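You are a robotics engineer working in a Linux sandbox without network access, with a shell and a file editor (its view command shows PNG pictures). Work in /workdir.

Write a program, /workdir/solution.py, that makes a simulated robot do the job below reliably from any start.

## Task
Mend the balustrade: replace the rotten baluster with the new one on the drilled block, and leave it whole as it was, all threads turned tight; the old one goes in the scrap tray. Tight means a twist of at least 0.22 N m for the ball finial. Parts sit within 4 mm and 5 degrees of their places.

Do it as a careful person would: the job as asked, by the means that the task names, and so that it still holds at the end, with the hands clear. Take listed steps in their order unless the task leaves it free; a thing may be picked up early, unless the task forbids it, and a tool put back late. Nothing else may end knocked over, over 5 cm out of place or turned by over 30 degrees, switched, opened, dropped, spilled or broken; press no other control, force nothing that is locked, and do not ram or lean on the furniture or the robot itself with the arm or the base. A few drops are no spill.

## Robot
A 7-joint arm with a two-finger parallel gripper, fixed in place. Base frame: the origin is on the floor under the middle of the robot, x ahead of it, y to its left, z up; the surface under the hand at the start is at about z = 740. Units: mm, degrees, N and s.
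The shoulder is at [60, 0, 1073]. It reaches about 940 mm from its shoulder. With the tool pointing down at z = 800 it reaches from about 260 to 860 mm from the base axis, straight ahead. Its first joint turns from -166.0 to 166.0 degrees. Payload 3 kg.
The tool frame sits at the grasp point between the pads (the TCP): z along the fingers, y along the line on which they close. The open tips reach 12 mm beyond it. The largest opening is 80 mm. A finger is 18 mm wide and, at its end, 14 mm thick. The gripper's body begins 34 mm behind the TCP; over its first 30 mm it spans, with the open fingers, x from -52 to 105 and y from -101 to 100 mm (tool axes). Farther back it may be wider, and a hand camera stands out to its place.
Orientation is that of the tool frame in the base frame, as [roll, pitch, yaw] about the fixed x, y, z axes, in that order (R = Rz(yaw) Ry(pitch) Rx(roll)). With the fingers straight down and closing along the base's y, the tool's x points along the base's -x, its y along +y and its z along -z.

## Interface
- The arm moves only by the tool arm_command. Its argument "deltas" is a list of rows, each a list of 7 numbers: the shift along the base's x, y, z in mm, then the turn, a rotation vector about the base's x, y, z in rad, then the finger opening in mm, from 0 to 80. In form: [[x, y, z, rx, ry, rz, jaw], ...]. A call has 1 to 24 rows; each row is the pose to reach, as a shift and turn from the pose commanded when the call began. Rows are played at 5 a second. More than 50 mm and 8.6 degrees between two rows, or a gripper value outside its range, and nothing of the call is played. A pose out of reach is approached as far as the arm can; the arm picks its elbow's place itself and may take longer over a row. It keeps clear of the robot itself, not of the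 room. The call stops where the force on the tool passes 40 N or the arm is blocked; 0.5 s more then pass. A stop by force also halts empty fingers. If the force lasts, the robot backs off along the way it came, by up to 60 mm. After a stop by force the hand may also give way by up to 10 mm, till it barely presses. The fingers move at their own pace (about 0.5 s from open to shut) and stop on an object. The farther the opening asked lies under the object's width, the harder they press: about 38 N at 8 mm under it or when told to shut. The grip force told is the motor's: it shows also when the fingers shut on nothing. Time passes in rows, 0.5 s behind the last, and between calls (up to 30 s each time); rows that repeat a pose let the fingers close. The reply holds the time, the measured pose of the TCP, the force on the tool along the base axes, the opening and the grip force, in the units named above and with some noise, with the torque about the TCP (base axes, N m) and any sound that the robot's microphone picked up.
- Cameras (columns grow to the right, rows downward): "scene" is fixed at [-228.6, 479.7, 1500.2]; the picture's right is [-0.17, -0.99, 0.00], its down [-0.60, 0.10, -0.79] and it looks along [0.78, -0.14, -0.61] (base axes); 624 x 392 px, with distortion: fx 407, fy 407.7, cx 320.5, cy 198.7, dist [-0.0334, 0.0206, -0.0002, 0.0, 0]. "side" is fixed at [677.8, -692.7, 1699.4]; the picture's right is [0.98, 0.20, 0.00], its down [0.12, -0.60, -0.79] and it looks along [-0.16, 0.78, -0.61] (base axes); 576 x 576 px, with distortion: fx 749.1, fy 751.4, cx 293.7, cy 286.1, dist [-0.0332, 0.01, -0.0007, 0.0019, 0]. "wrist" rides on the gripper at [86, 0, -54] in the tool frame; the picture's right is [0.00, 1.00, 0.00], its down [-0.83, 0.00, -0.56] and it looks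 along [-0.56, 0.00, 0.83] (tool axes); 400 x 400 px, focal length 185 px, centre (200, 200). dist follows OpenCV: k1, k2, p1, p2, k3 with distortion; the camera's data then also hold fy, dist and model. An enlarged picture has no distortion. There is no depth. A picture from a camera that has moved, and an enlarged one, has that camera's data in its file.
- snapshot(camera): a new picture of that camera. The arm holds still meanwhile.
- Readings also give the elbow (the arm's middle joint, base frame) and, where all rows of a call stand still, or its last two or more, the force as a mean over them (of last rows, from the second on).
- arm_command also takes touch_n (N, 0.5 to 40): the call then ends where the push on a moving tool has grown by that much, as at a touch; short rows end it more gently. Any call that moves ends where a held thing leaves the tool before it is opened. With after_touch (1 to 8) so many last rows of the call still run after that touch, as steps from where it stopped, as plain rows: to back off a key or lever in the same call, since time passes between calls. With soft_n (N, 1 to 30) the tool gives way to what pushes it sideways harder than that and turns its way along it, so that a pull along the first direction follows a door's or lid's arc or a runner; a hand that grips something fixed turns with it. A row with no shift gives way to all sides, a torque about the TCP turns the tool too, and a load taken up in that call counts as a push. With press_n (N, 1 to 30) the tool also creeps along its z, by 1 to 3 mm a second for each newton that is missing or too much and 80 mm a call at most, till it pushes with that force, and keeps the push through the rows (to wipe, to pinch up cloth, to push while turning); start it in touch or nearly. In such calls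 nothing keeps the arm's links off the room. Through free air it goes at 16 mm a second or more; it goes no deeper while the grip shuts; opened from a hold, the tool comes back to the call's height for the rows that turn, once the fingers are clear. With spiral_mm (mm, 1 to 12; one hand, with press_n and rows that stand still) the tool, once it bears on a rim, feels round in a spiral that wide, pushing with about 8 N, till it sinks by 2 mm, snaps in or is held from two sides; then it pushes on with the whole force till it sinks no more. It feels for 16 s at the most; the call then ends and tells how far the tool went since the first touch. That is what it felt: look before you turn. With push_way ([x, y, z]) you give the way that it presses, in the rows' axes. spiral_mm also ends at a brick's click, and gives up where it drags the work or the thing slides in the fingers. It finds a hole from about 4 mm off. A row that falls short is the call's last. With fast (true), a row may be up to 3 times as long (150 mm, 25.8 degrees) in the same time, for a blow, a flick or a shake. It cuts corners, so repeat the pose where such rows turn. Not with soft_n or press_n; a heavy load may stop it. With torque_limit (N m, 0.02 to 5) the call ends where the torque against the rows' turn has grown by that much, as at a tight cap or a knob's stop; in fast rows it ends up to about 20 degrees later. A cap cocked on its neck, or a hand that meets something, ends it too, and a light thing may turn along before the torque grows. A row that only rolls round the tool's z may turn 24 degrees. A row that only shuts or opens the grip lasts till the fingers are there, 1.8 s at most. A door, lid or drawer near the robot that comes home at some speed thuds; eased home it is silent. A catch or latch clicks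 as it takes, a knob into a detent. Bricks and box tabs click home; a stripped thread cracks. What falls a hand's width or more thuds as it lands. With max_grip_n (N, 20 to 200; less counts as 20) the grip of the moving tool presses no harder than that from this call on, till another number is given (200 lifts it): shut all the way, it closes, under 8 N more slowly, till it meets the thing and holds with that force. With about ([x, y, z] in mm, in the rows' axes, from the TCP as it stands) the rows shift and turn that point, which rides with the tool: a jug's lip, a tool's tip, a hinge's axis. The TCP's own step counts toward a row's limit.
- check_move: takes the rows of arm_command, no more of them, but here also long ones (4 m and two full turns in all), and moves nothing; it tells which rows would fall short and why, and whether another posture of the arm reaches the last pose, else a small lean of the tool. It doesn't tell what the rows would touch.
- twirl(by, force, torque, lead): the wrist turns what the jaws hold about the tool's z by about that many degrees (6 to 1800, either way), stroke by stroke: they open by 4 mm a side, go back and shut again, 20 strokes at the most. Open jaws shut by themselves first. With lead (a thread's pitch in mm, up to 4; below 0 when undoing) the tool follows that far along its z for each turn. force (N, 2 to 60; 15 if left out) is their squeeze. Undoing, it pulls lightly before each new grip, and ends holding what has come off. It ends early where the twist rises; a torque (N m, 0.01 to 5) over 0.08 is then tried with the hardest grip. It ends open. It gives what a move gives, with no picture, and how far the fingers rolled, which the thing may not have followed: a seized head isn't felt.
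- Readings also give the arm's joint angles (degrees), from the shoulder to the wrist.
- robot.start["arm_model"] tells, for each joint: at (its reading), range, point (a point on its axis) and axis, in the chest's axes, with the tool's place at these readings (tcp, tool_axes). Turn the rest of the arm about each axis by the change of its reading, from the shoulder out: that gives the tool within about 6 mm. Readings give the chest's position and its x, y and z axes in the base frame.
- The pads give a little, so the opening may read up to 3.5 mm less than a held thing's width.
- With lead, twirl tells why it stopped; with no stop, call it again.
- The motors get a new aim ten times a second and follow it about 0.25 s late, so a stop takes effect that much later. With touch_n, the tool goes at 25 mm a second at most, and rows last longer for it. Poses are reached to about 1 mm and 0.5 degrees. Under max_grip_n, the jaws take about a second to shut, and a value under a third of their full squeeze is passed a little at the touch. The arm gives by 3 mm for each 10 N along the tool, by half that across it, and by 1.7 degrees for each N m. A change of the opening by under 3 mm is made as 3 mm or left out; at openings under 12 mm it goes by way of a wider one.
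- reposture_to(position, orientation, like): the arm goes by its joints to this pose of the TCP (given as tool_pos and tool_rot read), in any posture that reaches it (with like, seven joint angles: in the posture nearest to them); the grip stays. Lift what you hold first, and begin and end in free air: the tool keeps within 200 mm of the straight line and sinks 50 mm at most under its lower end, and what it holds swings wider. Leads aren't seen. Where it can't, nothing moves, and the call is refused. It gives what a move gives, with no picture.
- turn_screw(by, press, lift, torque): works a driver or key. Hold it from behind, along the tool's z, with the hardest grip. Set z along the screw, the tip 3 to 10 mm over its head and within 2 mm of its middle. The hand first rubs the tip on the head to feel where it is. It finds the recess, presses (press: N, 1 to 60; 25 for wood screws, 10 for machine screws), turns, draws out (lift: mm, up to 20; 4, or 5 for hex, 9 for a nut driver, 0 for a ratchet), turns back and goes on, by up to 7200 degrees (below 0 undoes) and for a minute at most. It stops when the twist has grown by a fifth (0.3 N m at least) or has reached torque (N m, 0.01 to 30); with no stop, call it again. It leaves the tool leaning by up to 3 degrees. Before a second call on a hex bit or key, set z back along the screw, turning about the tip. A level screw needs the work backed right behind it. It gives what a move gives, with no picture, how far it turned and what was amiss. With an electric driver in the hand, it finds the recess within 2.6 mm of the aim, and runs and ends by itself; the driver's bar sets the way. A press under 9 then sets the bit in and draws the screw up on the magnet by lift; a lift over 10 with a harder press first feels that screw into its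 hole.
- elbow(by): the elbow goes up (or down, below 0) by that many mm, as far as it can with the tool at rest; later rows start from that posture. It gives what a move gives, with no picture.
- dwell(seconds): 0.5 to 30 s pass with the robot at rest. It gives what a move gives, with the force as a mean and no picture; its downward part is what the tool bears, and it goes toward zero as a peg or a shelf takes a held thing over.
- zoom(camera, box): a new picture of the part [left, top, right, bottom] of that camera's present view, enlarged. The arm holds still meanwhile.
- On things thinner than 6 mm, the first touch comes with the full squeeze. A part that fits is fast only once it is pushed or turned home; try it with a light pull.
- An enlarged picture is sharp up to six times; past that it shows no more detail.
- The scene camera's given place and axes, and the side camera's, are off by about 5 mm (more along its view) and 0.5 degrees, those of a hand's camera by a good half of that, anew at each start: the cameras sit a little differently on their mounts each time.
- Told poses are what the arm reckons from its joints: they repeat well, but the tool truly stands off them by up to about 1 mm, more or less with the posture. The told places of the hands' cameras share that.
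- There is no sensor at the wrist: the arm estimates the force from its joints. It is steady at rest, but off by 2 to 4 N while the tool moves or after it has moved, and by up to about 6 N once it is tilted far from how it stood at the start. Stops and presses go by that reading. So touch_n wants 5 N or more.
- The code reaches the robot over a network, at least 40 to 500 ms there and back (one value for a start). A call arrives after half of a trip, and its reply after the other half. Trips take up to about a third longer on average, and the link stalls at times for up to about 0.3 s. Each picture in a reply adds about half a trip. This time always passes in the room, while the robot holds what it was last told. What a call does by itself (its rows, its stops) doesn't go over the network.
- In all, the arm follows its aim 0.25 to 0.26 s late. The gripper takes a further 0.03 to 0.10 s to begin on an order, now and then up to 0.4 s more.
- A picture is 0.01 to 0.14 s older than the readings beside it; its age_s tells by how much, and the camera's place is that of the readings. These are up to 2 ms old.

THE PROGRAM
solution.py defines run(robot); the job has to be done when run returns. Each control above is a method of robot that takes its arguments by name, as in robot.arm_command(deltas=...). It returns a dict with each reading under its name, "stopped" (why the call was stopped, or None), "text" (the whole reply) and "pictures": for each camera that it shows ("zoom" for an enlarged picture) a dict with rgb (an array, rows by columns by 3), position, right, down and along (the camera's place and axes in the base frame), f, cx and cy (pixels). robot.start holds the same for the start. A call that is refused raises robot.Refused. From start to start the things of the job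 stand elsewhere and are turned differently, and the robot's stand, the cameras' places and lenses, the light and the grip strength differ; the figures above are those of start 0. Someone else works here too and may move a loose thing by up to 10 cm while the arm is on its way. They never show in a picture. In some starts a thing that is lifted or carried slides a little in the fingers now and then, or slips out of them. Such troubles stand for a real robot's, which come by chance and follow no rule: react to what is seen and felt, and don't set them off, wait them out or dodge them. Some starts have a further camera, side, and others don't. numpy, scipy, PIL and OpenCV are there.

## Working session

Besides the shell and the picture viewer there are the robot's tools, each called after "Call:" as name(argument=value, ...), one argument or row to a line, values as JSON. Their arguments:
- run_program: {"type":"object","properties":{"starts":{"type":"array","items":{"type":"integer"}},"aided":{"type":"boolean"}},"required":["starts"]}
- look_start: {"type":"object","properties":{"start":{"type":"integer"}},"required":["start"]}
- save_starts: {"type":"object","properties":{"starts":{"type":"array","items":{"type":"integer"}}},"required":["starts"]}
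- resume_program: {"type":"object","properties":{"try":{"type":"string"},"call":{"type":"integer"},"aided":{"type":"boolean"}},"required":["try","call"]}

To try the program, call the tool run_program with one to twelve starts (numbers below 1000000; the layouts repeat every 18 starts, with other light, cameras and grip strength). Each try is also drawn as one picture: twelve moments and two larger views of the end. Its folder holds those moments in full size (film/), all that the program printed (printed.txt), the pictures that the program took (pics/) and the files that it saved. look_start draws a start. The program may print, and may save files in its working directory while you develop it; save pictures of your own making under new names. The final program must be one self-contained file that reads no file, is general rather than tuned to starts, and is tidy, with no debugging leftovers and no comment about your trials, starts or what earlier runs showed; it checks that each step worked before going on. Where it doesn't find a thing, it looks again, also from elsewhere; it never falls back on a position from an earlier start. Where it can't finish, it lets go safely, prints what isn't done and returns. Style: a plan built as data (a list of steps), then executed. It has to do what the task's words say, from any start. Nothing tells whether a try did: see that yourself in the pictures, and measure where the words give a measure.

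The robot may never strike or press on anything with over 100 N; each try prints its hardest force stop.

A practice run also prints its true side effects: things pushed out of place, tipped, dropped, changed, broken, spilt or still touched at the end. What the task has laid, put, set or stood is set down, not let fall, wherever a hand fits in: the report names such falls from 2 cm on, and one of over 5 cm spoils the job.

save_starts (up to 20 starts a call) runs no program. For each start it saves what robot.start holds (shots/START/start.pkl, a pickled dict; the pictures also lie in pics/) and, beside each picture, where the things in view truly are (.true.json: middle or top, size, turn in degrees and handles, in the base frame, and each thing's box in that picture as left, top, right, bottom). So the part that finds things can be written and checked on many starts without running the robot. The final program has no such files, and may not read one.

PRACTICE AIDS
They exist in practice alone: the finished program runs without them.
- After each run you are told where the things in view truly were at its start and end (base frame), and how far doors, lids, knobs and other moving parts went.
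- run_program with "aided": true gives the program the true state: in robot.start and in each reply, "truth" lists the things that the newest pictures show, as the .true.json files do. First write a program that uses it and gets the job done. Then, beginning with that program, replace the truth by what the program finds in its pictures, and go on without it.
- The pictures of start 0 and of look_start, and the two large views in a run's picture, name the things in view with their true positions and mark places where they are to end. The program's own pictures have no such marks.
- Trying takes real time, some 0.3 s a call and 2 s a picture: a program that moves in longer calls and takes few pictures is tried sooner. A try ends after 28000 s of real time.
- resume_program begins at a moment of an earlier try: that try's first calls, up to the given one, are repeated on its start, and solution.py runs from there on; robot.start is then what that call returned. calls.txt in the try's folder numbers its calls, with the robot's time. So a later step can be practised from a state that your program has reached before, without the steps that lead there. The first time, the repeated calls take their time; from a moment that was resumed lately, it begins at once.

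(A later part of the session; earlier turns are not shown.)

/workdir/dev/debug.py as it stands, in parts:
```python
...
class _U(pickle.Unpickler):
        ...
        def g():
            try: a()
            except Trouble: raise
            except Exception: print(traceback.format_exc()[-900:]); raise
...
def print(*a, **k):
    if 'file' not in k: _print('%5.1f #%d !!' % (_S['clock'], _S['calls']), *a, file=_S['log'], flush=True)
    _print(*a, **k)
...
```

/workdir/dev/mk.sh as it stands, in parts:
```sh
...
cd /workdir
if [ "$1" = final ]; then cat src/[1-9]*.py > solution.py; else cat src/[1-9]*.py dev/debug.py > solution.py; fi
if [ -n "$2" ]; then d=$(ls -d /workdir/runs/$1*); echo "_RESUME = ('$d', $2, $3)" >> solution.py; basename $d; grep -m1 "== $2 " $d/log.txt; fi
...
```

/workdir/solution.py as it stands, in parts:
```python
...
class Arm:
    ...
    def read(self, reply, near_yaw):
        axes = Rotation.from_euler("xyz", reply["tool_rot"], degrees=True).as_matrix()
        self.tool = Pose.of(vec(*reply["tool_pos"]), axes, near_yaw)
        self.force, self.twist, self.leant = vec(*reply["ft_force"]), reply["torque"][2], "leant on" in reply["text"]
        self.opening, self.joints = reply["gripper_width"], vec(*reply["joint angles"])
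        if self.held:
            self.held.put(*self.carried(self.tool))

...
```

```bash
cd /workdir; sed -n 1701,2130p solution.py
```

```text
        length, lean = math.hypot(tip[0], tip[2]), slope - math.degrees(math.atan2(-tip[0], tip[2]))
        rises = np.linspace(math.radians(90 - abs(slope)), math.asin(29 / length), 12)
        return [Pose(foot + length * (math.sin(rise) * UP - math.cos(rise) * along), yaw, lean)
                for rise, lean in zip(rises, np.linspace(lean, math.copysign(24, slope), 12))]

    def lay_in_tray(self, part):
        """Lay the held baluster down in the tray; in a light grip it swivels as its foot touches."""
        arm = self.arm
        self.look_from_above(self.tray.origin, 440)
        self.locate(self.tray)
        self.check_hold()
        for _ in range(4):
            points, options = self.obstacles([self.tray]), []
            crosswise = abs(arm.upright_lean()) > 45
            for way, slope in itertools.product((1, -1), (90,) if crosswise else (-40, 40, -30, 30)):
                path = self.laying_path(part, way, slope)
                options.append((min(self.worth(pose, points) for pose in path[::-3]), path, way, slope))
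            _, path, way, slope = self.choose(options)
            self.travel(path[0].shifted(45 * UP))
            if not self.locate(self.tray):
                break
        self.check_hold()
        path = self.laying_path(part, way, slope)
        arm.feel(path[0].shifted(6 * UP), 10)
        arm.set_jaw(arm.jaw, max_grip_n=20)
        arm.play(path, touch_n=14)
        if arm.tool.position[2] > path[-1].position[2] + 12:
            raise Trouble(f"the {part.name} did not go down into the tray")
        part.put(self.tray.world((0, 0, TRAY_FLOOR + 13)), swing(UP, -way * self.tray.axes[:, 1]))
        self.release(part)


# ---------------------------------------------------------------- the threads

FREE_AFTER = 360 * THREAD_DEPTH / THREAD_PITCH      # degrees of turn from tight to free
NEARLY_HOME = 45.0                                  # degrees before tight, from where the turning is slow
TIGHT = 0.22                                        # N m


class Threading(Handling):
    """Turning the finials off and on, stroke by stroke, about the upright through the ball."""

    def stroke_range(self, finial):
        """The tool's lean, and the least and greatest yaw of a stroke, at the finial's stud."""
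        ball = self.sill.world(finial.home)
        points, side, choices = self.obstacles(self.group(self.sill)), azimuth(ball), []
        for lean in LEANS:
            yaws = side + (np.arange(-80, 81, 5) if lean else np.arange(-100, 191, 5))
            poses = [Pose(ball + 10 * UP, yaw, lean) for yaw in yaws]
            runs, _ = ndimage.label([pose.stretch() <= MAX_STRETCH and self.gaps(pose, points)[:4].min() > 0
                                     for pose in poses])
            if runs.any():
                run = yaws[runs == 1 + np.argmax(np.bincount(runs)[1:])]
                choices.append((min(np.ptp(run), 120 if lean else 300) - lean, lean, run[0], run[-1]))
        if not choices or max(choices)[3] - max(choices)[2] < 30:
            raise Trouble(f"the {finial.name} is out of reach")
        return max(choices)[1:]

    def thread_height(self, finial):
        """Where the ball of a finial on its stud is, going by how far it is undone."""
        return self.sill.world(finial.home)[2] + THREAD_PITCH * np.clip(finial.slack, 0, FREE_AFTER) / 360

    def grip_ball(self, finial, yaw, lean):
        def grips():
            if finial.base is not self.sill:
                raise Trouble(f"the {finial.name} has come off its stud")
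            return [Pose(finial.origin * [1, 1, 0] + self.thread_height(finial) * UP, yaw, lean)]

        self.reach_for(finial, grips)

    def stroke(self, finial, yaw, step=22.0, press=0.0, **options):
        """Turn the tool to this yaw about the finial's axis; shut fingers take the finial along its thread.

        With press, the tool aims that many mm too low, and so holds the balustrade down.
        """
        arm = self.arm
        start, slack, shut = arm.aim, finial.slack, arm.jaw < finial.kind.width
        finial.slack = slack + shut * (yaw - start.yaw)
        goal = Pose(finial.origin * [1, 1, 0] + (self.thread_height(finial) - press) * UP, yaw, start.lean)
        stopped = arm.play(start.line_to(goal, 5.0, min(step, 8.4 if abs(goal.lean) > 0.5 else 22)), **options)
        finial.slack = slack + shut * (arm.aim.yaw - start.yaw)
        finial.origin = finial.origin * [1, 1, 0] + self.thread_height(finial) * UP
        return stopped

    def comes_away(self):
        """Pull lightly on the gripped finial: does it follow?"""
        arm = self.arm
        start = arm.aim.at_height(arm.tool.position[2])
        arm.move(start.shifted(3 * UP))
        follows = arm.tool.position[2] > start.position[2] + 1.4 and arm.force[2] > -8
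        arm.move(start)
        return follows

    def inch(self, finial, way, offset=0.0):
        """One grip of small steps, undoing (way 1) or tightening (-1); bearing down keeps the balustrade in place.

        Returns the twist that the fingers held at the end, and whether the balustrade has turned along all the same.
        """
        arm = self.arm
        lean, low, high = self.stroke_range(finial)
        self.grip_ball(finial, (low + high) / 2 - 16 * way + offset, lean)
        idle, stood, twists = arm.twist, self.sill.yaw(), []
        self.shut_on(finial)
        while len(twists) < 8 and sum(twists[-3:]) < 1.5:
            self.stroke(finial, arm.aim.yaw + 4 * way, step=2, press=2.5)
            twists.append(way * (idle - arm.twist))
        self.stroke(finial, arm.aim.yaw)
        loaded = arm.twist
        arm.set_jaw(finial.kind.opening)    # the reading's own error stays the same while the arm is at rest
        twist = way * (arm.twist - loaded)
        self.release(finial)
        self.locate(finial)
        return twist, way * wrap(self.sill.yaw() - stood) > 3

    def loosen(self, finial):
        """Undo a finial slowly, grip by grip, till it turns freely. A quick turn could take the balustrade along."""
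        for number in range(15):
            twist, dragged = self.inch(finial, 1, 7 * (number % 4) - 10)
            if twist < TIGHT and not dragged:
                return
            finial.slack = 0.0
        raise Trouble(f"the {finial.name} does not come loose")

    def unscrew(self, finial):
        """Turn a finial off its stud and lift it."""
        arm = self.arm
        if finial.slack < 30:
            self.loosen(finial)
        lean, low, high = self.stroke_range(finial)
        self.grip_ball(finial, low, lean)
        while finial.slack < 2.5 * FREE_AFTER:
            self.shut_on(finial)
            if self.stroke(finial, high):
                raise Trouble(f"the {finial.name} does not turn")
            if finial.slack > FREE_AFTER + 200 and self.comes_away():
                finial.slack = FREE_AFTER
                return self.lift(finial)
            arm.set_jaw(finial.kind.opening)
            self.stroke(finial, low)
        raise Trouble(f"the {finial.name} does not come off")

    def stand_up(self, finial):
        """Bring a lying finial onto its foot. If it lies awkwardly for that, it is laid out in a free place first."""
        for _ in range(4):
            if not finial.lies():
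                return
            self.take(finial, bonus=lambda grip: 38.0 * finial.is_righted_by(grip))
            self.set_down(finial)
            self.find_anew(finial)
        raise Trouble(f"the {finial.name} does not stand")

    def fetch(self, finial, lean):
        """Take a finial up at the lean that its stud needs. One that is hemmed in goes to a freer place first."""
        for leans in (LEANS, LEANS, [lean]):
            self.stand_up(finial)
            self.take(finial, leans, lambda pose: 30.0 * (pose.lean == lean))
            if abs(self.arm.upright_lean() - lean) < 3 or len(leans) == 1:
                return
            self.set_down(finial)

    def start_thread(self, finial, low, high):
        """Set the held finial on its stud and give it a first stroke. If it misses, try a little nearer or farther."""
        arm = self.arm
        for offset in (0, 1.3, -1.3, 0):
            self.sight_guides(finial, lambda: arm.pose_for(self.sill.world(finial.home) + 35 * UP, high))
            top = self.sill.world(finial.home) + THREAD_DEPTH * UP + offset * heading(high)
            self.hover(top + 8 * UP, high)
            arm.feel(arm.aim.shifted(-9.5 * UP), 8)
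            if finial.origin[2] < top[2] + 3:
                ball = top - 1.5 * UP
                count = math.ceil((high - low) / 8)
                arm.play([arm.pose_for(ball - THREAD_PITCH * (high - yaw) / 360 * UP, yaw)
                          for yaw in np.linspace(high, low, count + 1)])
                if not self.comes_away():
                    arm.let_go(finial.kind.opening)
                    finial.slack = FREE_AFTER - (high - low)
                    finial.set_on(self.sill, finial.home + THREAD_PITCH * finial.slack / 360 * UP)
                    return
            arm.move(arm.aim.shifted(20 * UP))
        raise Trouble(f"the {finial.name} does not take the thread")

    def spin_down(self, finial):
        """Turn a finial down its thread in quick strokes, till it is nearly home or the twist rises."""
        lean, low, high = self.stroke_range(finial)
        self.grip_ball(finial, high, lean)
        while True:
            self.shut_on(finial)
            stopped = self.stroke(finial, max(low, high - finial.slack + NEARLY_HOME - 5), torque_limit=0.3)
            if stopped or finial.slack < NEARLY_HOME:
                return self.release(finial)
            self.arm.set_jaw(finial.kind.opening)
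            self.stroke(finial, high)

    def tighten(self, finial):
        """Turn a finial that sits on its thread home. Turning the whole balustrade takes more than a tight one asks."""
        for _ in range(30):
            if finial.slack > NEARLY_HOME:
                self.spin_down(finial)
            twist, dragged = self.inch(finial, -1)
            if twist > TIGHT + 0.1 or dragged:
                print(f"The {finial.name} is tight; it held {twist:.2f} N m.")
                finial.slack = 0.0
                return finial.set_on(self.sill, finial.home)
        raise Trouble(f"the {finial.name} does not get tight")


# ---------------------------------------------------------------- the job

class Job(Threading):
    """The steps of the plan. Each can be taken up again from whatever state a trouble has left."""

    def take_off_finial(self, name):
        finial = self.parts[name]
        if finial.base is self.sill:
            self.unscrew(finial)
        elif finial.origin[2] > BENCH_Z + POST_TOP:     # it has fallen onto the handrail
            self.take(finial, LEANS)
        if finial is self.arm.held:
            self.set_down(finial)

    def take_off_rail(self, name):
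        rail = self.parts[name]
        if rail.origin[2] > BENCH_Z + SILL_TOP:
            self.take(rail)
            self.set_down(rail)

    def views_of_balusters(self):
        """More and more pictures of the row of balusters, each from another side."""
        views, facing = [], wrap(self.sill.yaw() + 90 - azimuth(self.sill.origin), 0, 180)
        for twist in (facing, facing / 2 + 20, facing / 2 - 20):
            behind = self.sill.origin + 60 * heading(azimuth(self.sill.origin) + twist)
            self.look_from_above(behind + 60 * UP, 320, twist)
            self.locate(self.sill)
            views.append(self.eyes.close_up(self.balusters))
            yield views

    def find_rotten(self):
        """The rotten baluster is the one that has lost the colour of wood."""
        for views in self.views_of_balusters():
            shares = [tint_share(views, baluster, self.things, "wood") for baluster in self.balusters]
            if sorted(shares)[1] > min(shares) + 0.3:
                number, new = int(np.argmin(shares)), self.parts["new baluster"]
                rotten = self.parts["rotten baluster"] = self.balusters[number]
                rotten.name, rotten.tint = "rotten baluster", "grey"
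                self.balusters[number], new.home = new, rotten.home
                return
        raise Trouble("no baluster looks rotten")

    def lies_in_tray(self, part):
        ends = self.tray.local(part.world([TIP_Z * UP, -TIP_Z * UP]))
        return TRAY.hull.distance(ends).max() < 0

    def scrap(self, name):
        part = self.parts[name]
        fallen_in = part.fallen and self.ease(part, self.obstacles([part])) > 0
        if part is not self.arm.held and (fallen_in or not self.lies_in_tray(part)):
            self.take(part, [self.lean_for(part.grip_point() + 30 * UP)],
                      lambda pose: self.facing(pose.yaw) - 0.3 * abs(pose.lean))
        if part is self.arm.held:
            self.lay_in_tray(part)
        self.look_from_above(self.tray.origin, 300)
        if not self.confirm([self.eyes.close_up([self.tray])], [part], (20, 20, 2, 0, 0, 15)):
            self.find_anew(part)
        if not self.lies_in_tray(part):
            raise Trouble(f"the {name} does not lie in the tray")
        part.base = self.tray

    def sits(self, part):
        """Whether a baluster or rail is in its place on the sill."""
        ends = np.array([(-100, 0, 0), (100, 0, 0)]) * (not part.kind.round)
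        off = np.abs(self.sill.local(part.world(ends)) - ends - part.home).max()
        return part.base is self.sill and off < 3 and not part.fallen

    def stand_in_socket(self, part):
        """Put a baluster in its socket. One that lies awkwardly is laid out in a free place first."""
        arm, home = self.arm, self.sill.world(part.home)
        for _ in range(6):
            if self.sits(part):
                return
            if part is not arm.held:
                self.take(part, [self.lean_for(part.grip_point(), home + 90 * UP)],
                          lambda grip: 38.0 * part.is_righted_by(grip))
            if not part.is_righted_by(arm.tool):
                self.set_down(part)
            elif not -15 < arm.upright_lean() < 35:
                self.swivel(part, self.lean_for(home + 90 * UP))
            else:
                return self.seat(part)
        raise Trouble(f"the {part.name} cannot be brought upright")

    def put_baluster_in(self, name):
        self.stand_in_socket(self.parts[name])

    def check_balusters(self):
        """Look that each baluster stands in its socket, and put back any that has been knocked askew."""
        for _ in range(4):
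            for baluster in sorted(self.balusters, key=lambda part: part is not self.arm.held):
                self.stand_in_socket(baluster)
            askew = self.balusters
            for views in self.views_of_balusters():
                askew = [part for part in askew if not self.confirm(views[-1:], [part], (1, 1, 0.7, 1, 1, 0))]
                if not askew:
                    return
            for baluster in askew:
                self.find_anew(baluster)
            if all(map(self.sits, askew)):
                return
        raise Trouble("the balusters do not stand in their sockets")

    def put_rail_back(self, name):
        rail = self.parts[name]

        def suits_sill(pose):
            return -Pose.of(self.sill.world(rail.home), yawed(self.sill.yaw() - rail.yaw()) @ pose.axes).strain()

        if self.sits(rail):
            return
        if rail.kind is DRILLED_RAIL:
            self.take_off_rail(name)    # in case it has fallen onto the balusters
            self.check_balusters()
        self.take(rail, bonus=suits_sill)
        self.seat(rail)

    def screw_on(self, name):
        finial = self.parts[name]
        lean, low, high = self.stroke_range(finial)
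        if finial.base is not self.sill:
            self.fetch(finial, lean)
        elif finial.slack >= FREE_AFTER:    # it has fallen onto its stud
            self.unscrew(finial)
        if finial is self.arm.held:
            self.start_thread(finial, low, high)
        self.tighten(finial)

    def set_straight(self):
        """Turning the finials nudges the whole balustrade: ease it up by the handrail and back to where it stood."""
        arm, sill, rail, first = self.arm, self.sill, self.parts["handrail"], self.first_stand
        studs = [(x, 0, 0) for x in STUD_X]
        for _ in range(3):
            self.look_from_above(sill.origin + 130 * UP, 350)
            self.locate(sill)
            if np.linalg.norm((sill.world(studs) - first.world(studs))[:, :2], axis=1).max() < 2.5:
                return
            self.reach_for(rail, lambda: self.grips(rail))
            self.shut_on(rail)
            start, shift, angle = arm.aim, (first.origin - sill.origin) * [1, 1, 0], wrap(first.yaw() - sill.yaw())
            goal = Pose(start.position + shift, start.yaw + angle, start.lean, start.roll)
            for pose in (start.shifted(6 * UP), goal.shifted(6 * UP), goal.shifted(-1.5 * UP)):
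                arm.move(pose, step=1.5, angle_step=0.5)
            move_together(self.group(sill), sill.origin, shift, yawed(angle))
            self.release(rail)

    def inspect(self):
        """Look whether each part sits in its place."""
        views = []
        for twist in (-50, 50):
            self.look_from_above(self.sill.origin + 130 * UP, 350, twist)
            self.locate(self.sill)
            views.append(self.eyes.snapshot("wrist"))
        for name in ("new baluster", "handrail", "first finial", "second finial"):
            if fit(views, [self.parts[name]], self.things, (1, 1, 0.7, *LEVEL, 0.3)) < GOOD_FIT - 0.1:
                raise Trouble(f"the {name} is not seen in its place")

    def recover(self):
        """After a trouble: draw the hand back, and find what has slipped. Only a baluster stays in the hand."""
        arm = self.arm
        if arm.held and arm.held.kind is not BALUSTER:
            self.set_down(arm.held)
        if arm.held:
            arm.set_jaw(arm.jaw, max_grip_n=200)
        elif arm.tool.position[2] < BENCH_Z + TRAVEL_HEIGHT:
            arm.set_jaw(max(arm.jaw, min(80, arm.opening + 18)))
            arm.move(arm.aim.backed(45).within_reach(), step=12)
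        if arm.lost:
            self.find_anew(arm.lost)
            arm.lost = None

    def let_go(self):
        if self.arm.held:
            self.set_down(self.arm.held)

    def stand_clear(self):
        self.look_from_above(around_robot(azimuth(self.arm.aim.position), 550), 450)


PLAN = [
    ("find the balustrade", Job.find_balustrade),
    ("look the bench over", Job.survey),
    ("unscrew the first finial", Job.take_off_finial, "first finial"),
    ("unscrew the second finial", Job.take_off_finial, "second finial"),
    ("lift the handrail off", Job.take_off_rail, "handrail"),
    ("lift the drilled rail off", Job.take_off_rail, "drilled rail"),
    ("find the rotten baluster", Job.find_rotten),
    ("lay the rotten baluster in the tray", Job.scrap, "rotten baluster"),
    ("put the new baluster in", Job.put_baluster_in, "new baluster"),
    ("put the drilled rail back", Job.put_rail_back, "drilled rail"),
    ("put the handrail back", Job.put_rail_back, "handrail"),
    ("screw the second finial tight", Job.screw_on, "second finial"),
    ("screw the first finial tight", Job.screw_on, "first finial"),
    ("set the balustrade straight", Job.set_straight),
    ("check the balustrade", Job.inspect),
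    ("stand clear", Job.stand_clear),
]
RETRIES = 3


def attempt(title, *actions):
    """Carry the actions out in turn. Returns whether all went well."""
    try:
        for action in actions:
            action()
    except Exception as trouble:    # whatever it was, the hand still has to let go safely
        print(f"{title}: {trouble}")
        return False
    return True


def run(robot):
    job = Job(robot)
    for number, (title, step, *arguments) in enumerate(PLAN):
        action = functools.partial(step, job, *arguments)
        if not (attempt(title, action) or any(attempt(title, job.recover, action) for _ in range(RETRIES))):
            attempt("let go", job.let_go)
            attempt("stand clear", job.stand_clear)
            print("Not done: " + "; ".join(entry[0] for entry in PLAN[number:]))
            return
    print("The balustrade is mended.")
```

```bash
cd /workdir; python3 - <<'E'
import re
p='src/20_parts.py'; s=open(p).read(); open(p,'w').write(s.rstrip('\n')+'\n')
for f in sorted(__import__('glob').glob('src/[1-9]*.py')):
    s=open(f).read(); print(f, repr(s[:12]), repr(s[-6:]))
E
sh dev/mk.sh final; python3 - <<'E'
import re
s=open('/workdir/solution.py').read()
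print('triple blanks', len(re.findall(r'\n\n\n\n',s)))
import ast
t=ast.parse(s)
defs=[n.name for n in ast.walk(t) if isinstance(n,(ast.FunctionDef,ast.ClassDef))]
for d in set(defs):
    if len(re.findall(r'\b'+d+r'\b',s))<2: print('unused',d)
for n in t.body:
    if isinstance(n,ast.Assign):
        for x in ast.walk(n.targets[0]):
            if isinstance(x,ast.Name) and len(re.findall(r'\b'+x.id+r'\b',s))<2: print('unused const',x.id)
for m in re.finditer(r'\n(.*)\n(.*)\n(.*)\n# -------',s): print([g[:20] for g in m.groups()])
E
python3 -m pyflakes solution.py 2>&1 | head; md5sum solution.py
```

```text
src/10_geometry.py '"""Mends a b' 'es)\n\n\n'
src/20_parts.py '# ----------' '[0]]]\n'
src/30_vision.py '\n# ---------' '())\n\n\n'
src/40_search.py 'def level_gr' '.CELL\n'
src/50_arm.py '\n\n# --------' 'om"])\n'
src/60_job.py '\n\n# --------' 'und")\n'
src/70_skills.py '\n\n# --------' 'ght")\n'
src/90_plan.py '\n\n# --------' 'ed.")\n'
triple blanks 0
['from scipy.spatial i', 'from scipy.spatial.t', '']
['        body.put(piv', '', '']
['            return l', '        return [{**S', '']
['        return ndima', '', '']
['        return self.', '', '']
['        raise Troubl', '', '']
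['        self.release', '', '']
['        raise Troubl', '', '']
python3.13: No module named pyflakes
ca8fa6c00a64fc6f4b871192affbcb7b  solution.py
```

```bash
cd /workdir; sed -i '1s/^$/\n/' src/30_vision.py; sh dev/mk.sh final; grep -n -B3 "^# ------" solution.py | cut -c1-60 | sed -n 1,45p; md5sum solution.py; cp solution.py dev/final_a.py
```

```text
13-from scipy.spatial import cKDTree
14-from scipy.spatial.transform import Rotation
15-
16:# -------------------------------------------------------
--
262-        body.put(pivot + shift + rotation @ (body.origin
263-
264-
265:# ------------------------------------------------------
--
373-        return [{**STUDS, **SOCKETS}[self.home[0]]]
374-
375-
376:# ------------------------------------------------------
--
717-        return ndimage.distance_transform_edt(~cells) * 
718-
719-
720:# ------------------------------------------------------
--
1005-        return self.view("wrist", reply["pictures"]["zo
1006-
1007-
1008:# -----------------------------------------------------
--
1316-        raise Trouble(f"the {missing[0][0][0].name} was
1317-
1318-
1319:# -----------------------------------------------------
--
1729-        self.release(part)
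1730-
1731-
1732:# -----------------------------------------------------
--
1903-        raise Trouble(f"the {finial.name} does not get 
1904-
1905-
1906:# -----------------------------------------------------
55f58f15337e555f2a116c464ce4aa67  solution.py
```

Call:
run_program(
  starts=[501,502,503,504,505,506,507,508,509,510,511,512],
)

```text
start 501: the program ran to its end; ended at 1112 s after 565 calls; force stops 0; side effects: none; picture: runs/083_start501/film.png
truly, at the start (base frame, mm): balustrade sill middle [220.0, -451.0, 846.0], turned -85.0 degrees; baluster middle [213.0, -371.0, 841.0], turned -85.0 degrees; baluster middle [109.0, -619.0, 829.0], turned -143.0 degrees; baluster middle [223.0, -478.0, 841.0], turned -85.0 degrees; baluster middle [227.0, -532.0, 841.0], turned -85.0 degrees; drilled rail middle [220.0, -451.0, 913.0], turned -85.0 degrees; handrail middle [220.0, -451.0, 931.0], turned -85.0 degrees; ball finial middle [209.0, -317.0, 965.0], turned -85.0 degrees; ball finial middle [232.0, -586.0, 965.0], turned -85.0 degrees; rotten baluster middle [218.0, -425.0, 841.0], turned -85.0 degrees; scrap tray top [395.0, -253.0, 744.0], turned -135.0 degrees
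truly, at the end (base frame, mm): balustrade sill middle [221.0, -452.0, 846.0], turned -85.0 degrees; baluster middle [214.0, -372.0, 841.0], turned -85.0 degrees; baluster middle [218.0, -425.0, 841.0], turned -163.0 degrees; baluster middle [223.0, -479.0, 841.0], turned -85.0 degrees; baluster middle [228.0, -533.0, 841.0], turned -85.0 degrees; drilled rail middle [221.0, -453.0, 913.0], turned -85.0 degrees; handrail middle [221.0, -453.0, 931.0], turned -85.0 degrees; ball finial middle [210.0, -318.0, 965.0], turned 20.0 degrees; ball finial middle [232.0, -587.0, 965.0], turned 138.0 degrees; rotten baluster middle [401.0, -257.0, 757.0], turned -135.0 degrees; scrap tray top [395.0, -253.0, 744.0], turned -135.0 degrees
The second finial is tight; it held 0.55 N m.
The first finial is tight; it held 0.71 N m.
The balustrade is mended.

start 502: the program ran to its end; ended at 1250 s after 635 calls; force stops 0; side effects: none; picture: runs/083_start502/film.png
truly, at the start (base frame, mm): balustrade sill middle [587.0, 379.0, 846.0], turned -105.0 degrees; baluster middle [608.0, 458.0, 841.0], turned -105.0 degrees; baluster middle [751.0, 48.0, 829.0], turned -62.0 degrees; baluster middle [580.0, 353.0, 841.0], turned -105.0 degrees; baluster middle [566.0, 301.0, 841.0], turned -105.0 degrees; drilled rail middle [587.0, 379.0, 913.0], turned -105.0 degrees; handrail middle [587.0, 379.0, 931.0], turned -105.0 degrees; ball finial middle [622.0, 510.0, 965.0], turned -105.0 degrees; ball finial middle [552.0, 249.0, 965.0], turned -105.0 degrees; rotten baluster middle [594.0, 405.0, 841.0], turned -105.0 degrees; scrap tray top [395.0, 536.0, 744.0], turned -45.0 degrees
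truly, at the end (base frame, mm): balustrade sill middle [587.0, 379.0, 846.0], turned -105.0 degrees; baluster middle [608.0, 458.0, 841.0], turned -105.0 degrees; baluster middle [594.0, 406.0, 841.0], turned -16.0 degrees; baluster middle [580.0, 353.0, 841.0], turned -105.0 degrees; baluster middle [566.0, 301.0, 841.0], turned -105.0 degrees; drilled rail middle [588.0, 380.0, 913.0], turned -105.0 degrees; handrail middle [588.0, 379.0, 931.0], turned -105.0 degrees; ball finial middle [622.0, 510.0, 965.0], turned -163.0 degrees; ball finial middle [552.0, 249.0, 965.0], turned 144.0 degrees; rotten baluster middle [390.0, 534.0, 757.0], turned 136.0 degrees; scrap tray top [396.0, 537.0, 744.0], turned -45.0 degrees
The second finial is tight; it held 0.33 N m.
The first finial is tight; it held 0.45 N m.
The balustrade is mended.

start 503: the program ran to its end; ended at 964 s after 543 calls; force stops 0; side effects: none; picture: runs/083_start503/film.png
truly, at the start (base frame, mm): balustrade sill middle [491.0, 189.0, 846.0], turned -47.0 degrees; baluster middle [435.0, 248.0, 841.0], turned -47.0 degrees; baluster middle [746.0, 67.0, 829.0], turned -26.0 degrees; baluster middle [509.0, 169.0, 841.0], turned -47.0 degrees; baluster middle [546.0, 129.0, 841.0], turned -47.0 degrees; drilled rail middle [491.0, 189.0, 913.0], turned -47.0 degrees; handrail middle [491.0, 189.0, 931.0], turned -47.0 degrees; ball finial middle [398.0, 287.0, 965.0], turned -47.0 degrees; ball finial middle [583.0, 90.0, 965.0], turned -47.0 degrees; rotten baluster middle [472.0, 208.0, 841.0], turned -47.0 degrees; scrap tray top [288.0, 430.0, 744.0], turned -45.0 degrees
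truly, at the end (base frame, mm): balustrade sill middle [490.0, 188.0, 846.0], turned -47.0 degrees; baluster middle [435.0, 248.0, 841.0], turned -47.0 degrees; baluster middle [471.0, 208.0, 841.0], turned 51.0 degrees; baluster middle [508.0, 169.0, 841.0], turned -47.0 degrees; baluster middle [545.0, 129.0, 841.0], turned -47.0 degrees; drilled rail middle [490.0, 189.0, 913.0], turned -47.0 degrees; handrail middle [489.0, 188.0, 931.0], turned -47.0 degrees; ball finial middle [398.0, 288.0, 965.0], turned 171.0 degrees; ball finial middle [582.0, 89.0, 965.0], turned 164.0 degrees; rotten baluster middle [285.0, 427.0, 757.0], turned -41.0 degrees; scrap tray top [289.0, 431.0, 744.0], turned -45.0 degrees
The second finial is tight; it held 0.65 N m.
The first finial is tight; it held 0.69 N m.
The balustrade is mended.

start 504: the program ran to its end; ended at 908 s after 512 calls; force stops 0; side effects: none; picture: runs/083_start504/film.png
truly, at the start (base frame, mm): balustrade sill middle [675.0, 327.0, 846.0], turned -48.0 degrees; baluster middle [621.0, 387.0, 841.0], turned -48.0 degrees; baluster middle [727.0, 102.0, 829.0], turned -20.0 degrees; baluster middle [693.0, 307.0, 841.0], turned -48.0 degrees; baluster middle [730.0, 267.0, 841.0], turned -48.0 degrees; drilled rail middle [675.0, 327.0, 913.0], turned -48.0 degrees; handrail middle [675.0, 327.0, 931.0], turned -48.0 degrees; ball finial middle [585.0, 427.0, 965.0], turned -48.0 degrees; ball finial middle [766.0, 227.0, 965.0], turned -48.0 degrees; rotten baluster middle [657.0, 347.0, 841.0], turned -48.0 degrees; scrap tray top [324.0, 536.0, 744.0], turned -45.0 degrees
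truly, at the end (base frame, mm): balustrade sill middle [674.0, 327.0, 846.0], turned -48.0 degrees; baluster middle [620.0, 387.0, 841.0], turned -48.0 degrees; baluster middle [656.0, 347.0, 841.0], turned -59.0 degrees; baluster middle [692.0, 307.0, 841.0], turned -48.0 degrees; baluster middle [728.0, 267.0, 841.0], turned -48.0 degrees; drilled rail middle [673.0, 327.0, 913.0], turned -48.0 degrees; handrail middle [674.0, 327.0, 931.0], turned -48.0 degrees; ball finial middle [584.0, 427.0, 965.0], turned 74.0 degrees; ball finial middle [765.0, 227.0, 965.0], turned 67.0 degrees; rotten baluster middle [323.0, 536.0, 757.0], turned -45.0 degrees; scrap tray top [325.0, 537.0, 744.0], turned -45.0 degrees
The second finial is tight; it held 0.68 N m.
The first finial is tight; it held 0.53 N m.
The balustrade is mended.

start 505: the program ran to its end; ended at 1203 s after 614 calls; force stops 0; side effects: none; picture: runs/083_start505/film.png
truly, at the start (base frame, mm): balustrade sill middle [782.0, 310.0, 846.0], turned -61.0 degrees; baluster middle [743.0, 381.0, 841.0], turned -61.0 degrees; baluster middle [522.0, 147.0, 829.0], turned -54.0 degrees; baluster middle [796.0, 287.0, 841.0], turned -61.0 degrees; baluster middle [822.0, 239.0, 841.0], turned -61.0 degrees; drilled rail middle [782.0, 310.0, 913.0], turned -61.0 degrees; handrail middle [782.0, 310.0, 931.0], turned -61.0 degrees; ball finial middle [716.0, 428.0, 965.0], turned -61.0 degrees; ball finial middle [848.0, 192.0, 965.0], turned -61.0 degrees; rotten baluster middle [769.0, 334.0, 841.0], turned -61.0 degrees; scrap tray top [452.0, 442.0, 744.0], turned -26.0 degrees
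truly, at the end (base frame, mm): balustrade sill middle [784.0, 311.0, 846.0], turned -60.0 degrees; baluster middle [744.0, 381.0, 841.0], turned -60.0 degrees; baluster middle [771.0, 334.0, 841.0], turned 18.0 degrees; baluster middle [797.0, 287.0, 841.0], turned -60.0 degrees; baluster middle [824.0, 240.0, 841.0], turned -60.0 degrees; drilled rail middle [784.0, 311.0, 913.0], turned -60.0 degrees; handrail middle [783.0, 311.0, 931.0], turned -60.0 degrees; ball finial middle [717.0, 428.0, 965.0], turned -11.0 degrees; ball finial middle [851.0, 194.0, 965.0], turned -164.0 degrees; rotten baluster middle [452.0, 439.0, 757.0], turned -26.0 degrees; scrap tray top [452.0, 442.0, 744.0], turned -26.0 degrees; drilled block middle [522.0, 147.0, 752.0], turned -54.0 degrees
unscrew the second finial: the arm was stopped (the pose was not reached)
The second finial is tight; it held 0.45 N m.
The first finial is tight; it held 0.48 N m.
The balustrade is mended.

start 506: the program ran to its end; ended at 1221 s after 651 calls; force stops 0; side effects: none; picture: runs/083_start506/film.png
truly, at the start (base frame, mm): balustrade sill middle [727.0, 185.0, 846.0], turned -24.0 degrees; baluster middle [653.0, 217.0, 841.0], turned -24.0 degrees; baluster middle [599.0, 42.0, 829.0], turned -67.0 degrees; baluster middle [752.0, 174.0, 841.0], turned -24.0 degrees; baluster middle [801.0, 152.0, 841.0], turned -24.0 degrees; drilled rail middle [727.0, 185.0, 913.0], turned -24.0 degrees; handrail middle [727.0, 185.0, 931.0], turned -24.0 degrees; ball finial middle [603.0, 239.0, 965.0], turned -24.0 degrees; ball finial middle [851.0, 131.0, 965.0], turned -24.0 degrees; rotten baluster middle [702.0, 196.0, 841.0], turned -24.0 degrees;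 scrap tray top [359.0, 430.0, 744.0], turned -45.0 degrees
truly, at the end (base frame, mm): balustrade sill middle [726.0, 184.0, 846.0], turned -23.0 degrees; baluster middle [652.0, 217.0, 841.0], turned -23.0 degrees; baluster middle [701.0, 195.0, 841.0], turned 55.0 degrees; baluster middle [751.0, 174.0, 841.0], turned -23.0 degrees; baluster middle [800.0, 152.0, 841.0], turned -23.0 degrees; drilled rail middle [726.0, 185.0, 913.0], turned -23.0 degrees; handrail middle [727.0, 184.0, 931.0], turned -23.0 degrees; ball finial middle [602.0, 238.0, 965.0], turned -117.0 degrees; ball finial middle [850.0, 131.0, 965.0], turned -125.0 degrees; rotten baluster middle [363.0, 435.0, 757.0], turned -45.0 degrees; scrap tray top [359.0, 430.0, 744.0], turned -45.0 degrees
The second finial is tight; it held 0.43 N m.
The first finial is tight; it held 0.57 N m.
The balustrade is mended.

start 507: the program ran to its end; ended at 928 s after 512 calls; force stops 0; side effects: none; picture: runs/083_start507/film.png
truly, at the start (base frame, mm): balustrade sill middle [467.0, 552.0, 846.0], turned -32.0 degrees; baluster middle [398.0, 595.0, 841.0], turned -32.0 degrees; baluster middle [246.0, 514.0, 829.0], turned -65.0 degrees; baluster middle [489.0, 538.0, 841.0], turned -32.0 degrees; baluster middle [535.0, 509.0, 841.0], turned -32.0 degrees; drilled rail middle [467.0, 552.0, 913.0], turned -32.0 degrees; handrail middle [467.0, 552.0, 931.0], turned -32.0 degrees; ball finial middle [352.0, 623.0, 965.0], turned -32.0 degrees; ball finial middle [581.0, 480.0, 965.0], turned -32.0 degrees; rotten baluster middle [444.0, 566.0, 841.0], turned -32.0 degrees; scrap tray top [79.0, 720.0, 744.0], turned 138.0 degrees
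truly, at the end (base frame, mm): balustrade sill middle [466.0, 551.0, 846.0], turned -32.0 degrees; baluster middle [397.0, 594.0, 841.0], turned -32.0 degrees; baluster middle [442.0, 566.0, 841.0], turned -47.0 degrees; baluster middle [489.0, 537.0, 841.0], turned -32.0 degrees; baluster middle [534.0, 509.0, 841.0], turned -32.0 degrees; drilled rail middle [466.0, 552.0, 913.0], turned -32.0 degrees; handrail middle [466.0, 550.0, 931.0], turned -32.0 degrees; ball finial middle [351.0, 622.0, 965.0], turned 70.0 degrees; ball finial middle [580.0, 480.0, 965.0], turned 78.0 degrees; rotten baluster middle [71.0, 709.0, 757.0], turned -43.0 degrees; scrap tray top [79.0, 720.0, 744.0], turned 138.0 degrees
The second finial is tight; it held 0.77 N m.
The first finial is tight; it held 0.53 N m.
The balustrade is mended.

start 508: the program ran to its end; ended at 1414 s after 667 calls; force stops 1, the hardest at 40 N; side effects: none; picture: runs/083_start508/film.png
truly, at the start (base frame, mm): balustrade sill middle [582.0, -368.0, 846.0], turned -81.0 degrees; baluster middle [570.0, -288.0, 841.0], turned -81.0 degrees; baluster middle [380.0, -298.0, 829.0], turned -53.0 degrees; baluster middle [586.0, -395.0, 841.0], turned -81.0 degrees; baluster middle [594.0, -448.0, 841.0], turned -81.0 degrees; drilled rail middle [582.0, -368.0, 913.0], turned -81.0 degrees; handrail middle [582.0, -368.0, 931.0], turned -81.0 degrees; ball finial middle [562.0, -235.0, 965.0], turned -81.0 degrees; ball finial middle [602.0, -502.0, 965.0], turned -81.0 degrees; rotten baluster middle [578.0, -342.0, 841.0], turned -81.0 degrees; scrap tray top [458.0, 150.0, 744.0], turned -90.0 degrees; scrap tray middle [458.0, 150.0, 755.0], turned -90.0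 degrees
truly, at the end (base frame, mm): balustrade sill middle [583.0, -369.0, 846.0], turned -81.0 degrees; baluster middle [570.0, -289.0, 841.0], turned -81.0 degrees; baluster middle [579.0, -342.0, 841.0], turned 58.0 degrees; baluster middle [587.0, -395.0, 841.0], turned -81.0 degrees; baluster middle [595.0, -449.0, 841.0], turned -81.0 degrees; drilled rail middle [584.0, -369.0, 913.0], turned -81.0 degrees; handrail middle [583.0, -369.0, 931.0], turned -81.0 degrees; ball finial middle [479.0, -76.0, 756.0], turned 174.0 degrees; ball finial middle [539.0, -9.0, 763.0], turned 14.0 degrees; rotten baluster middle [464.0, 152.0, 757.0], turned -90.0 degrees; scrap tray top [458.0, 150.0, 744.0], turned -90.0 degrees
screw the second finial tight: the second finial slipped out
screw the second finial tight: the second finial slipped out
screw the second finial tight: the second finial does not stand
screw the second finial tight: the second finial does not stand
Not done: screw the second finial tight; screw the first finial tight; set the balustrade straight; check the balustrade; stand clear

start 509: the program ran to its end; ended at 985 s after 514 calls; force stops 0; side effects: none; picture: runs/083_start509/film.png
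truly, at the start (base frame, mm): balustrade sill middle [584.0, 348.0, 846.0], turned -28.0 degrees; baluster middle [512.0, 386.0, 841.0], turned -28.0 degrees; baluster middle [409.0, 222.0, 829.0], turned -10.0 degrees; baluster middle [607.0, 336.0, 841.0], turned -28.0 degrees; baluster middle [655.0, 310.0, 841.0], turned -28.0 degrees; drilled rail middle [584.0, 348.0, 913.0], turned -28.0 degrees; handrail middle [584.0, 348.0, 931.0], turned -28.0 degrees; ball finial middle [464.0, 412.0, 965.0], turned -28.0 degrees; ball finial middle [703.0, 285.0, 965.0], turned -28.0 degrees; rotten baluster middle [560.0, 361.0, 841.0], turned -28.0 degrees; scrap tray top [41.0, 677.0, 744.0], turned -45.0 degrees
truly, at the end (base frame, mm): balustrade sill middle [583.0, 349.0, 846.0], turned -28.0 degrees; baluster middle [511.0, 387.0, 841.0], turned -28.0 degrees; baluster middle [559.0, 361.0, 841.0], turned 79.0 degrees; baluster middle [607.0, 336.0, 841.0], turned -27.0 degrees; baluster middle [655.0, 311.0, 841.0], turned -28.0 degrees; drilled rail middle [582.0, 349.0, 913.0], turned -28.0 degrees; handrail middle [582.0, 349.0, 931.0], turned -28.0 degrees; ball finial middle [464.0, 412.0, 965.0], turned 92.0 degrees; ball finial middle [703.0, 286.0, 965.0], turned -180.0 degrees; rotten baluster middle [34.0, 671.0, 757.0], turned 135.0 degrees; scrap tray top [41.0, 678.0, 744.0], turned -45.0 degrees; drilled block middle [409.0, 222.0, 752.0], turned -10.0 degrees
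The second finial is tight; it held 0.53 N m.
The first finial is tight; it held 0.63 N m.
The balustrade is mended.

start 510: the program ran to its end; ended at 1266 s after 676 calls; force stops 0; side effects: none; picture: runs/083_start510/film.png
truly, at the start (base frame, mm): balustrade sill middle [692.0, 330.0, 846.0], turned -16.0 degrees; baluster middle [614.0, 352.0, 841.0], turned -16.0 degrees; baluster middle [505.0, 138.0, 829.0], turned -71.0 degrees; baluster middle [718.0, 322.0, 841.0], turned -16.0 degrees; baluster middle [770.0, 307.0, 841.0], turned -16.0 degrees; drilled rail middle [692.0, 330.0, 913.0], turned -16.0 degrees; handrail middle [692.0, 330.0, 931.0], turned -16.0 degrees; ball finial middle [563.0, 367.0, 965.0], turned -16.0 degrees; ball finial middle [822.0, 292.0, 965.0], turned -16.0 degrees; rotten baluster middle [666.0, 337.0, 841.0], turned -16.0 degrees; scrap tray top [253.0, 536.0, 744.0], turned -45.0 degrees
truly, at the end (base frame, mm): balustrade sill middle [693.0, 330.0, 846.0], turned -16.0 degrees; baluster middle [615.0, 352.0, 841.0], turned -16.0 degrees; baluster middle [667.0, 337.0, 841.0], turned 46.0 degrees; baluster middle [719.0, 323.0, 841.0], turned -16.0 degrees; baluster middle [771.0, 308.0, 841.0], turned -16.0 degrees; drilled rail middle [694.0, 331.0, 913.0], turned -16.0 degrees; handrail middle [693.0, 331.0, 931.0], turned -16.0 degrees; ball finial middle [563.0, 367.0, 965.0], turned 104.0 degrees; ball finial middle [823.0, 293.0, 965.0], turned -119.0 degrees; rotten baluster middle [248.0, 533.0, 757.0], turned 135.0 degrees; scrap tray top [253.0, 536.0, 744.0], turned -45.0 degrees; drilled block middle [505.0, 138.0, 752.0], turned -71.0 degrees
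The second finial is tight; it held 0.50 N m.
The first finial is tight; it held 0.47 N m.
The balustrade is mended.

start 511: the program ran to its end; ended at 1220 s after 568 calls; force stops 0; side effects: none; picture: runs/083_start511/film.png
truly, at the start (base frame, mm): balustrade sill middle [600.0, 488.0, 846.0], turned -70.0 degrees; baluster middle [573.0, 565.0, 841.0], turned -70.0 degrees; baluster middle [358.0, 276.0, 829.0], turned -29.0 degrees; baluster middle [609.0, 463.0, 841.0], turned -70.0 degrees; baluster middle [627.0, 412.0, 841.0], turned -70.0 degrees; drilled rail middle [600.0, 488.0, 913.0], turned -70.0 degrees; handrail middle [600.0, 488.0, 931.0], turned -70.0 degrees; ball finial middle [555.0, 615.0, 965.0], turned -70.0 degrees; ball finial middle [645.0, 361.0, 965.0], turned -70.0 degrees; rotten baluster middle [591.0, 514.0, 841.0], turned -70.0 degrees; scrap tray top [41.0, 677.0, 744.0], turned -45.0 degrees
truly, at the end (base frame, mm): balustrade sill middle [600.0, 488.0, 846.0], turned -70.0 degrees; baluster middle [573.0, 564.0, 841.0], turned -70.0 degrees; baluster middle [591.0, 514.0, 841.0], turned 7.0 degrees; baluster middle [609.0, 463.0, 841.0], turned -70.0 degrees; baluster middle [627.0, 412.0, 841.0], turned -71.0 degrees; drilled rail middle [600.0, 488.0, 913.0], turned -70.0 degrees; handrail middle [600.0, 488.0, 931.0], turned -70.0 degrees; ball finial middle [555.0, 616.0, 965.0], turned -150.0 degrees; ball finial middle [645.0, 361.0, 965.0], turned 48.0 degrees; rotten baluster middle [36.0, 671.0, 757.0], turned 135.0 degrees; scrap tray top [41.0, 678.0, 744.0], turned -45.0 degrees; drilled block middle [358.0, 276.0, 752.0], turned -29.0 degrees
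The second finial is tight; it held 0.53 N m.
The first finial is tight; it held 0.67 N m.
The balustrade is mended.

start 512: the program ran to its end; ended at 1153 s after 568 calls; force stops 1, the hardest at 40 N; side effects: none; picture: runs/083_start512/film.png
truly, at the start (base frame, mm): balustrade sill middle [715.0, 324.0, 846.0], turned -88.0 degrees; baluster middle [713.0, 405.0, 841.0], turned -88.0 degrees; baluster middle [533.0, 134.0, 829.0], turned -11.0 degrees; baluster middle [716.0, 297.0, 841.0], turned -88.0 degrees; baluster middle [718.0, 243.0, 841.0], turned -88.0 degrees; drilled rail middle [715.0, 324.0, 913.0], turned -88.0 degrees; handrail middle [715.0, 324.0, 931.0], turned -88.0 degrees; ball finial middle [711.0, 459.0, 965.0], turned -88.0 degrees; ball finial middle [720.0, 189.0, 965.0], turned -88.0 degrees; rotten baluster middle [715.0, 351.0, 841.0], turned -88.0 degrees; scrap tray top [253.0, 536.0, 744.0], turned -45.0 degrees
truly, at the end (base frame, mm): balustrade sill middle [715.0, 324.0, 846.0], turned -88.0 degrees; baluster middle [712.0, 405.0, 841.0], turned -88.0 degrees; baluster middle [714.0, 351.0, 841.0], turned 36.0 degrees; baluster middle [716.0, 297.0, 841.0], turned -88.0 degrees; baluster middle [718.0, 243.0, 841.0], turned -88.0 degrees; drilled rail middle [715.0, 325.0, 913.0], turned -88.0 degrees; handrail middle [716.0, 324.0, 931.0], turned -88.0 degrees; ball finial middle [710.0, 458.0, 965.0], turned 142.0 degrees; ball finial middle [721.0, 189.0, 965.0], turned 38.0 degrees; rotten baluster middle [251.0, 532.0, 757.0], turned -43.0 degrees; scrap tray top [254.0, 536.0, 744.0], turned -45.0 degrees; drilled block middle [533.0, 134.0, 752.0], turned -11.0 degrees
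The second finial is tight; it held 0.62 N m.
The first finial is tight; it held 0.61 N m.
The balustrade is mended.
```

```bash
cd /workdir; md5sum solution.py; ls runs/083_start508 | head -20; ls runs/083_start508/pics | wc -l; ls runs/083_start508/pics | tail -70 | tr '\n' ' '; grep -n -i "stop\|left the" runs/083_start508/calls.txt | tail -30 | cut -c1-220; tail -3 runs/083_start508/calls.txt | cut -c1-300
```

```text
55f58f15337e555f2a116c464ce4aa67  solution.py
calls.txt
film
film.png
pics
printed.txt
solution.py
322
607_zoom.json 607_zoom.png 609_zoom.json 609_zoom.png 611_zoom.json 611_zoom.png 615_zoom.json 615_zoom.png 618_zoom.json 618_zoom.png 624_zoom.json 624_zoom.png 631_wrist.json 631_wrist.png 633_wrist.json 633_wrist.png 636_zoom.json 636_zoom.png 638_zoom.json 638_zoom.png 640_zoom.json 640_zoom.png 644_zoom.json 644_zoom.png 647_zoom.json 647_zoom.png 653_zoom.json 653_zoom.png 660_wrist.json 660_wrist.png 662_wrist.json 662_wrist.png 664_zoom.json 664_zoom.png 667_zoom.json 667_zoom.png 669_zoom.json 669_zoom.png 673_zoom.json 673_zoom.png 676_zoom.json 676_zoom.png 682_zoom.json 682_zoom.png 689_wrist.json 689_wrist.png 691_wrist.json 691_wrist.png 693_zoom.json 693_zoom.png 695_zoom.json 695_zoom.png 697_zoom.json 697_zoom.png 702_zoom.json 702_zoom.png 705_zoom.json 705_zoom.png 711_zoom.json 711_zoom.png 718_wrist.json 718_wrist.png 720_wrist.json 720_wrist.png 722_zoom.json 722_zoom.png 724_zoom.json 724_zoom.png 726_zoom.json 726_zoom.png 665 1407.9 s arm_command
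666 1407.9 s zoom
667 1413.9 s arm_command
```

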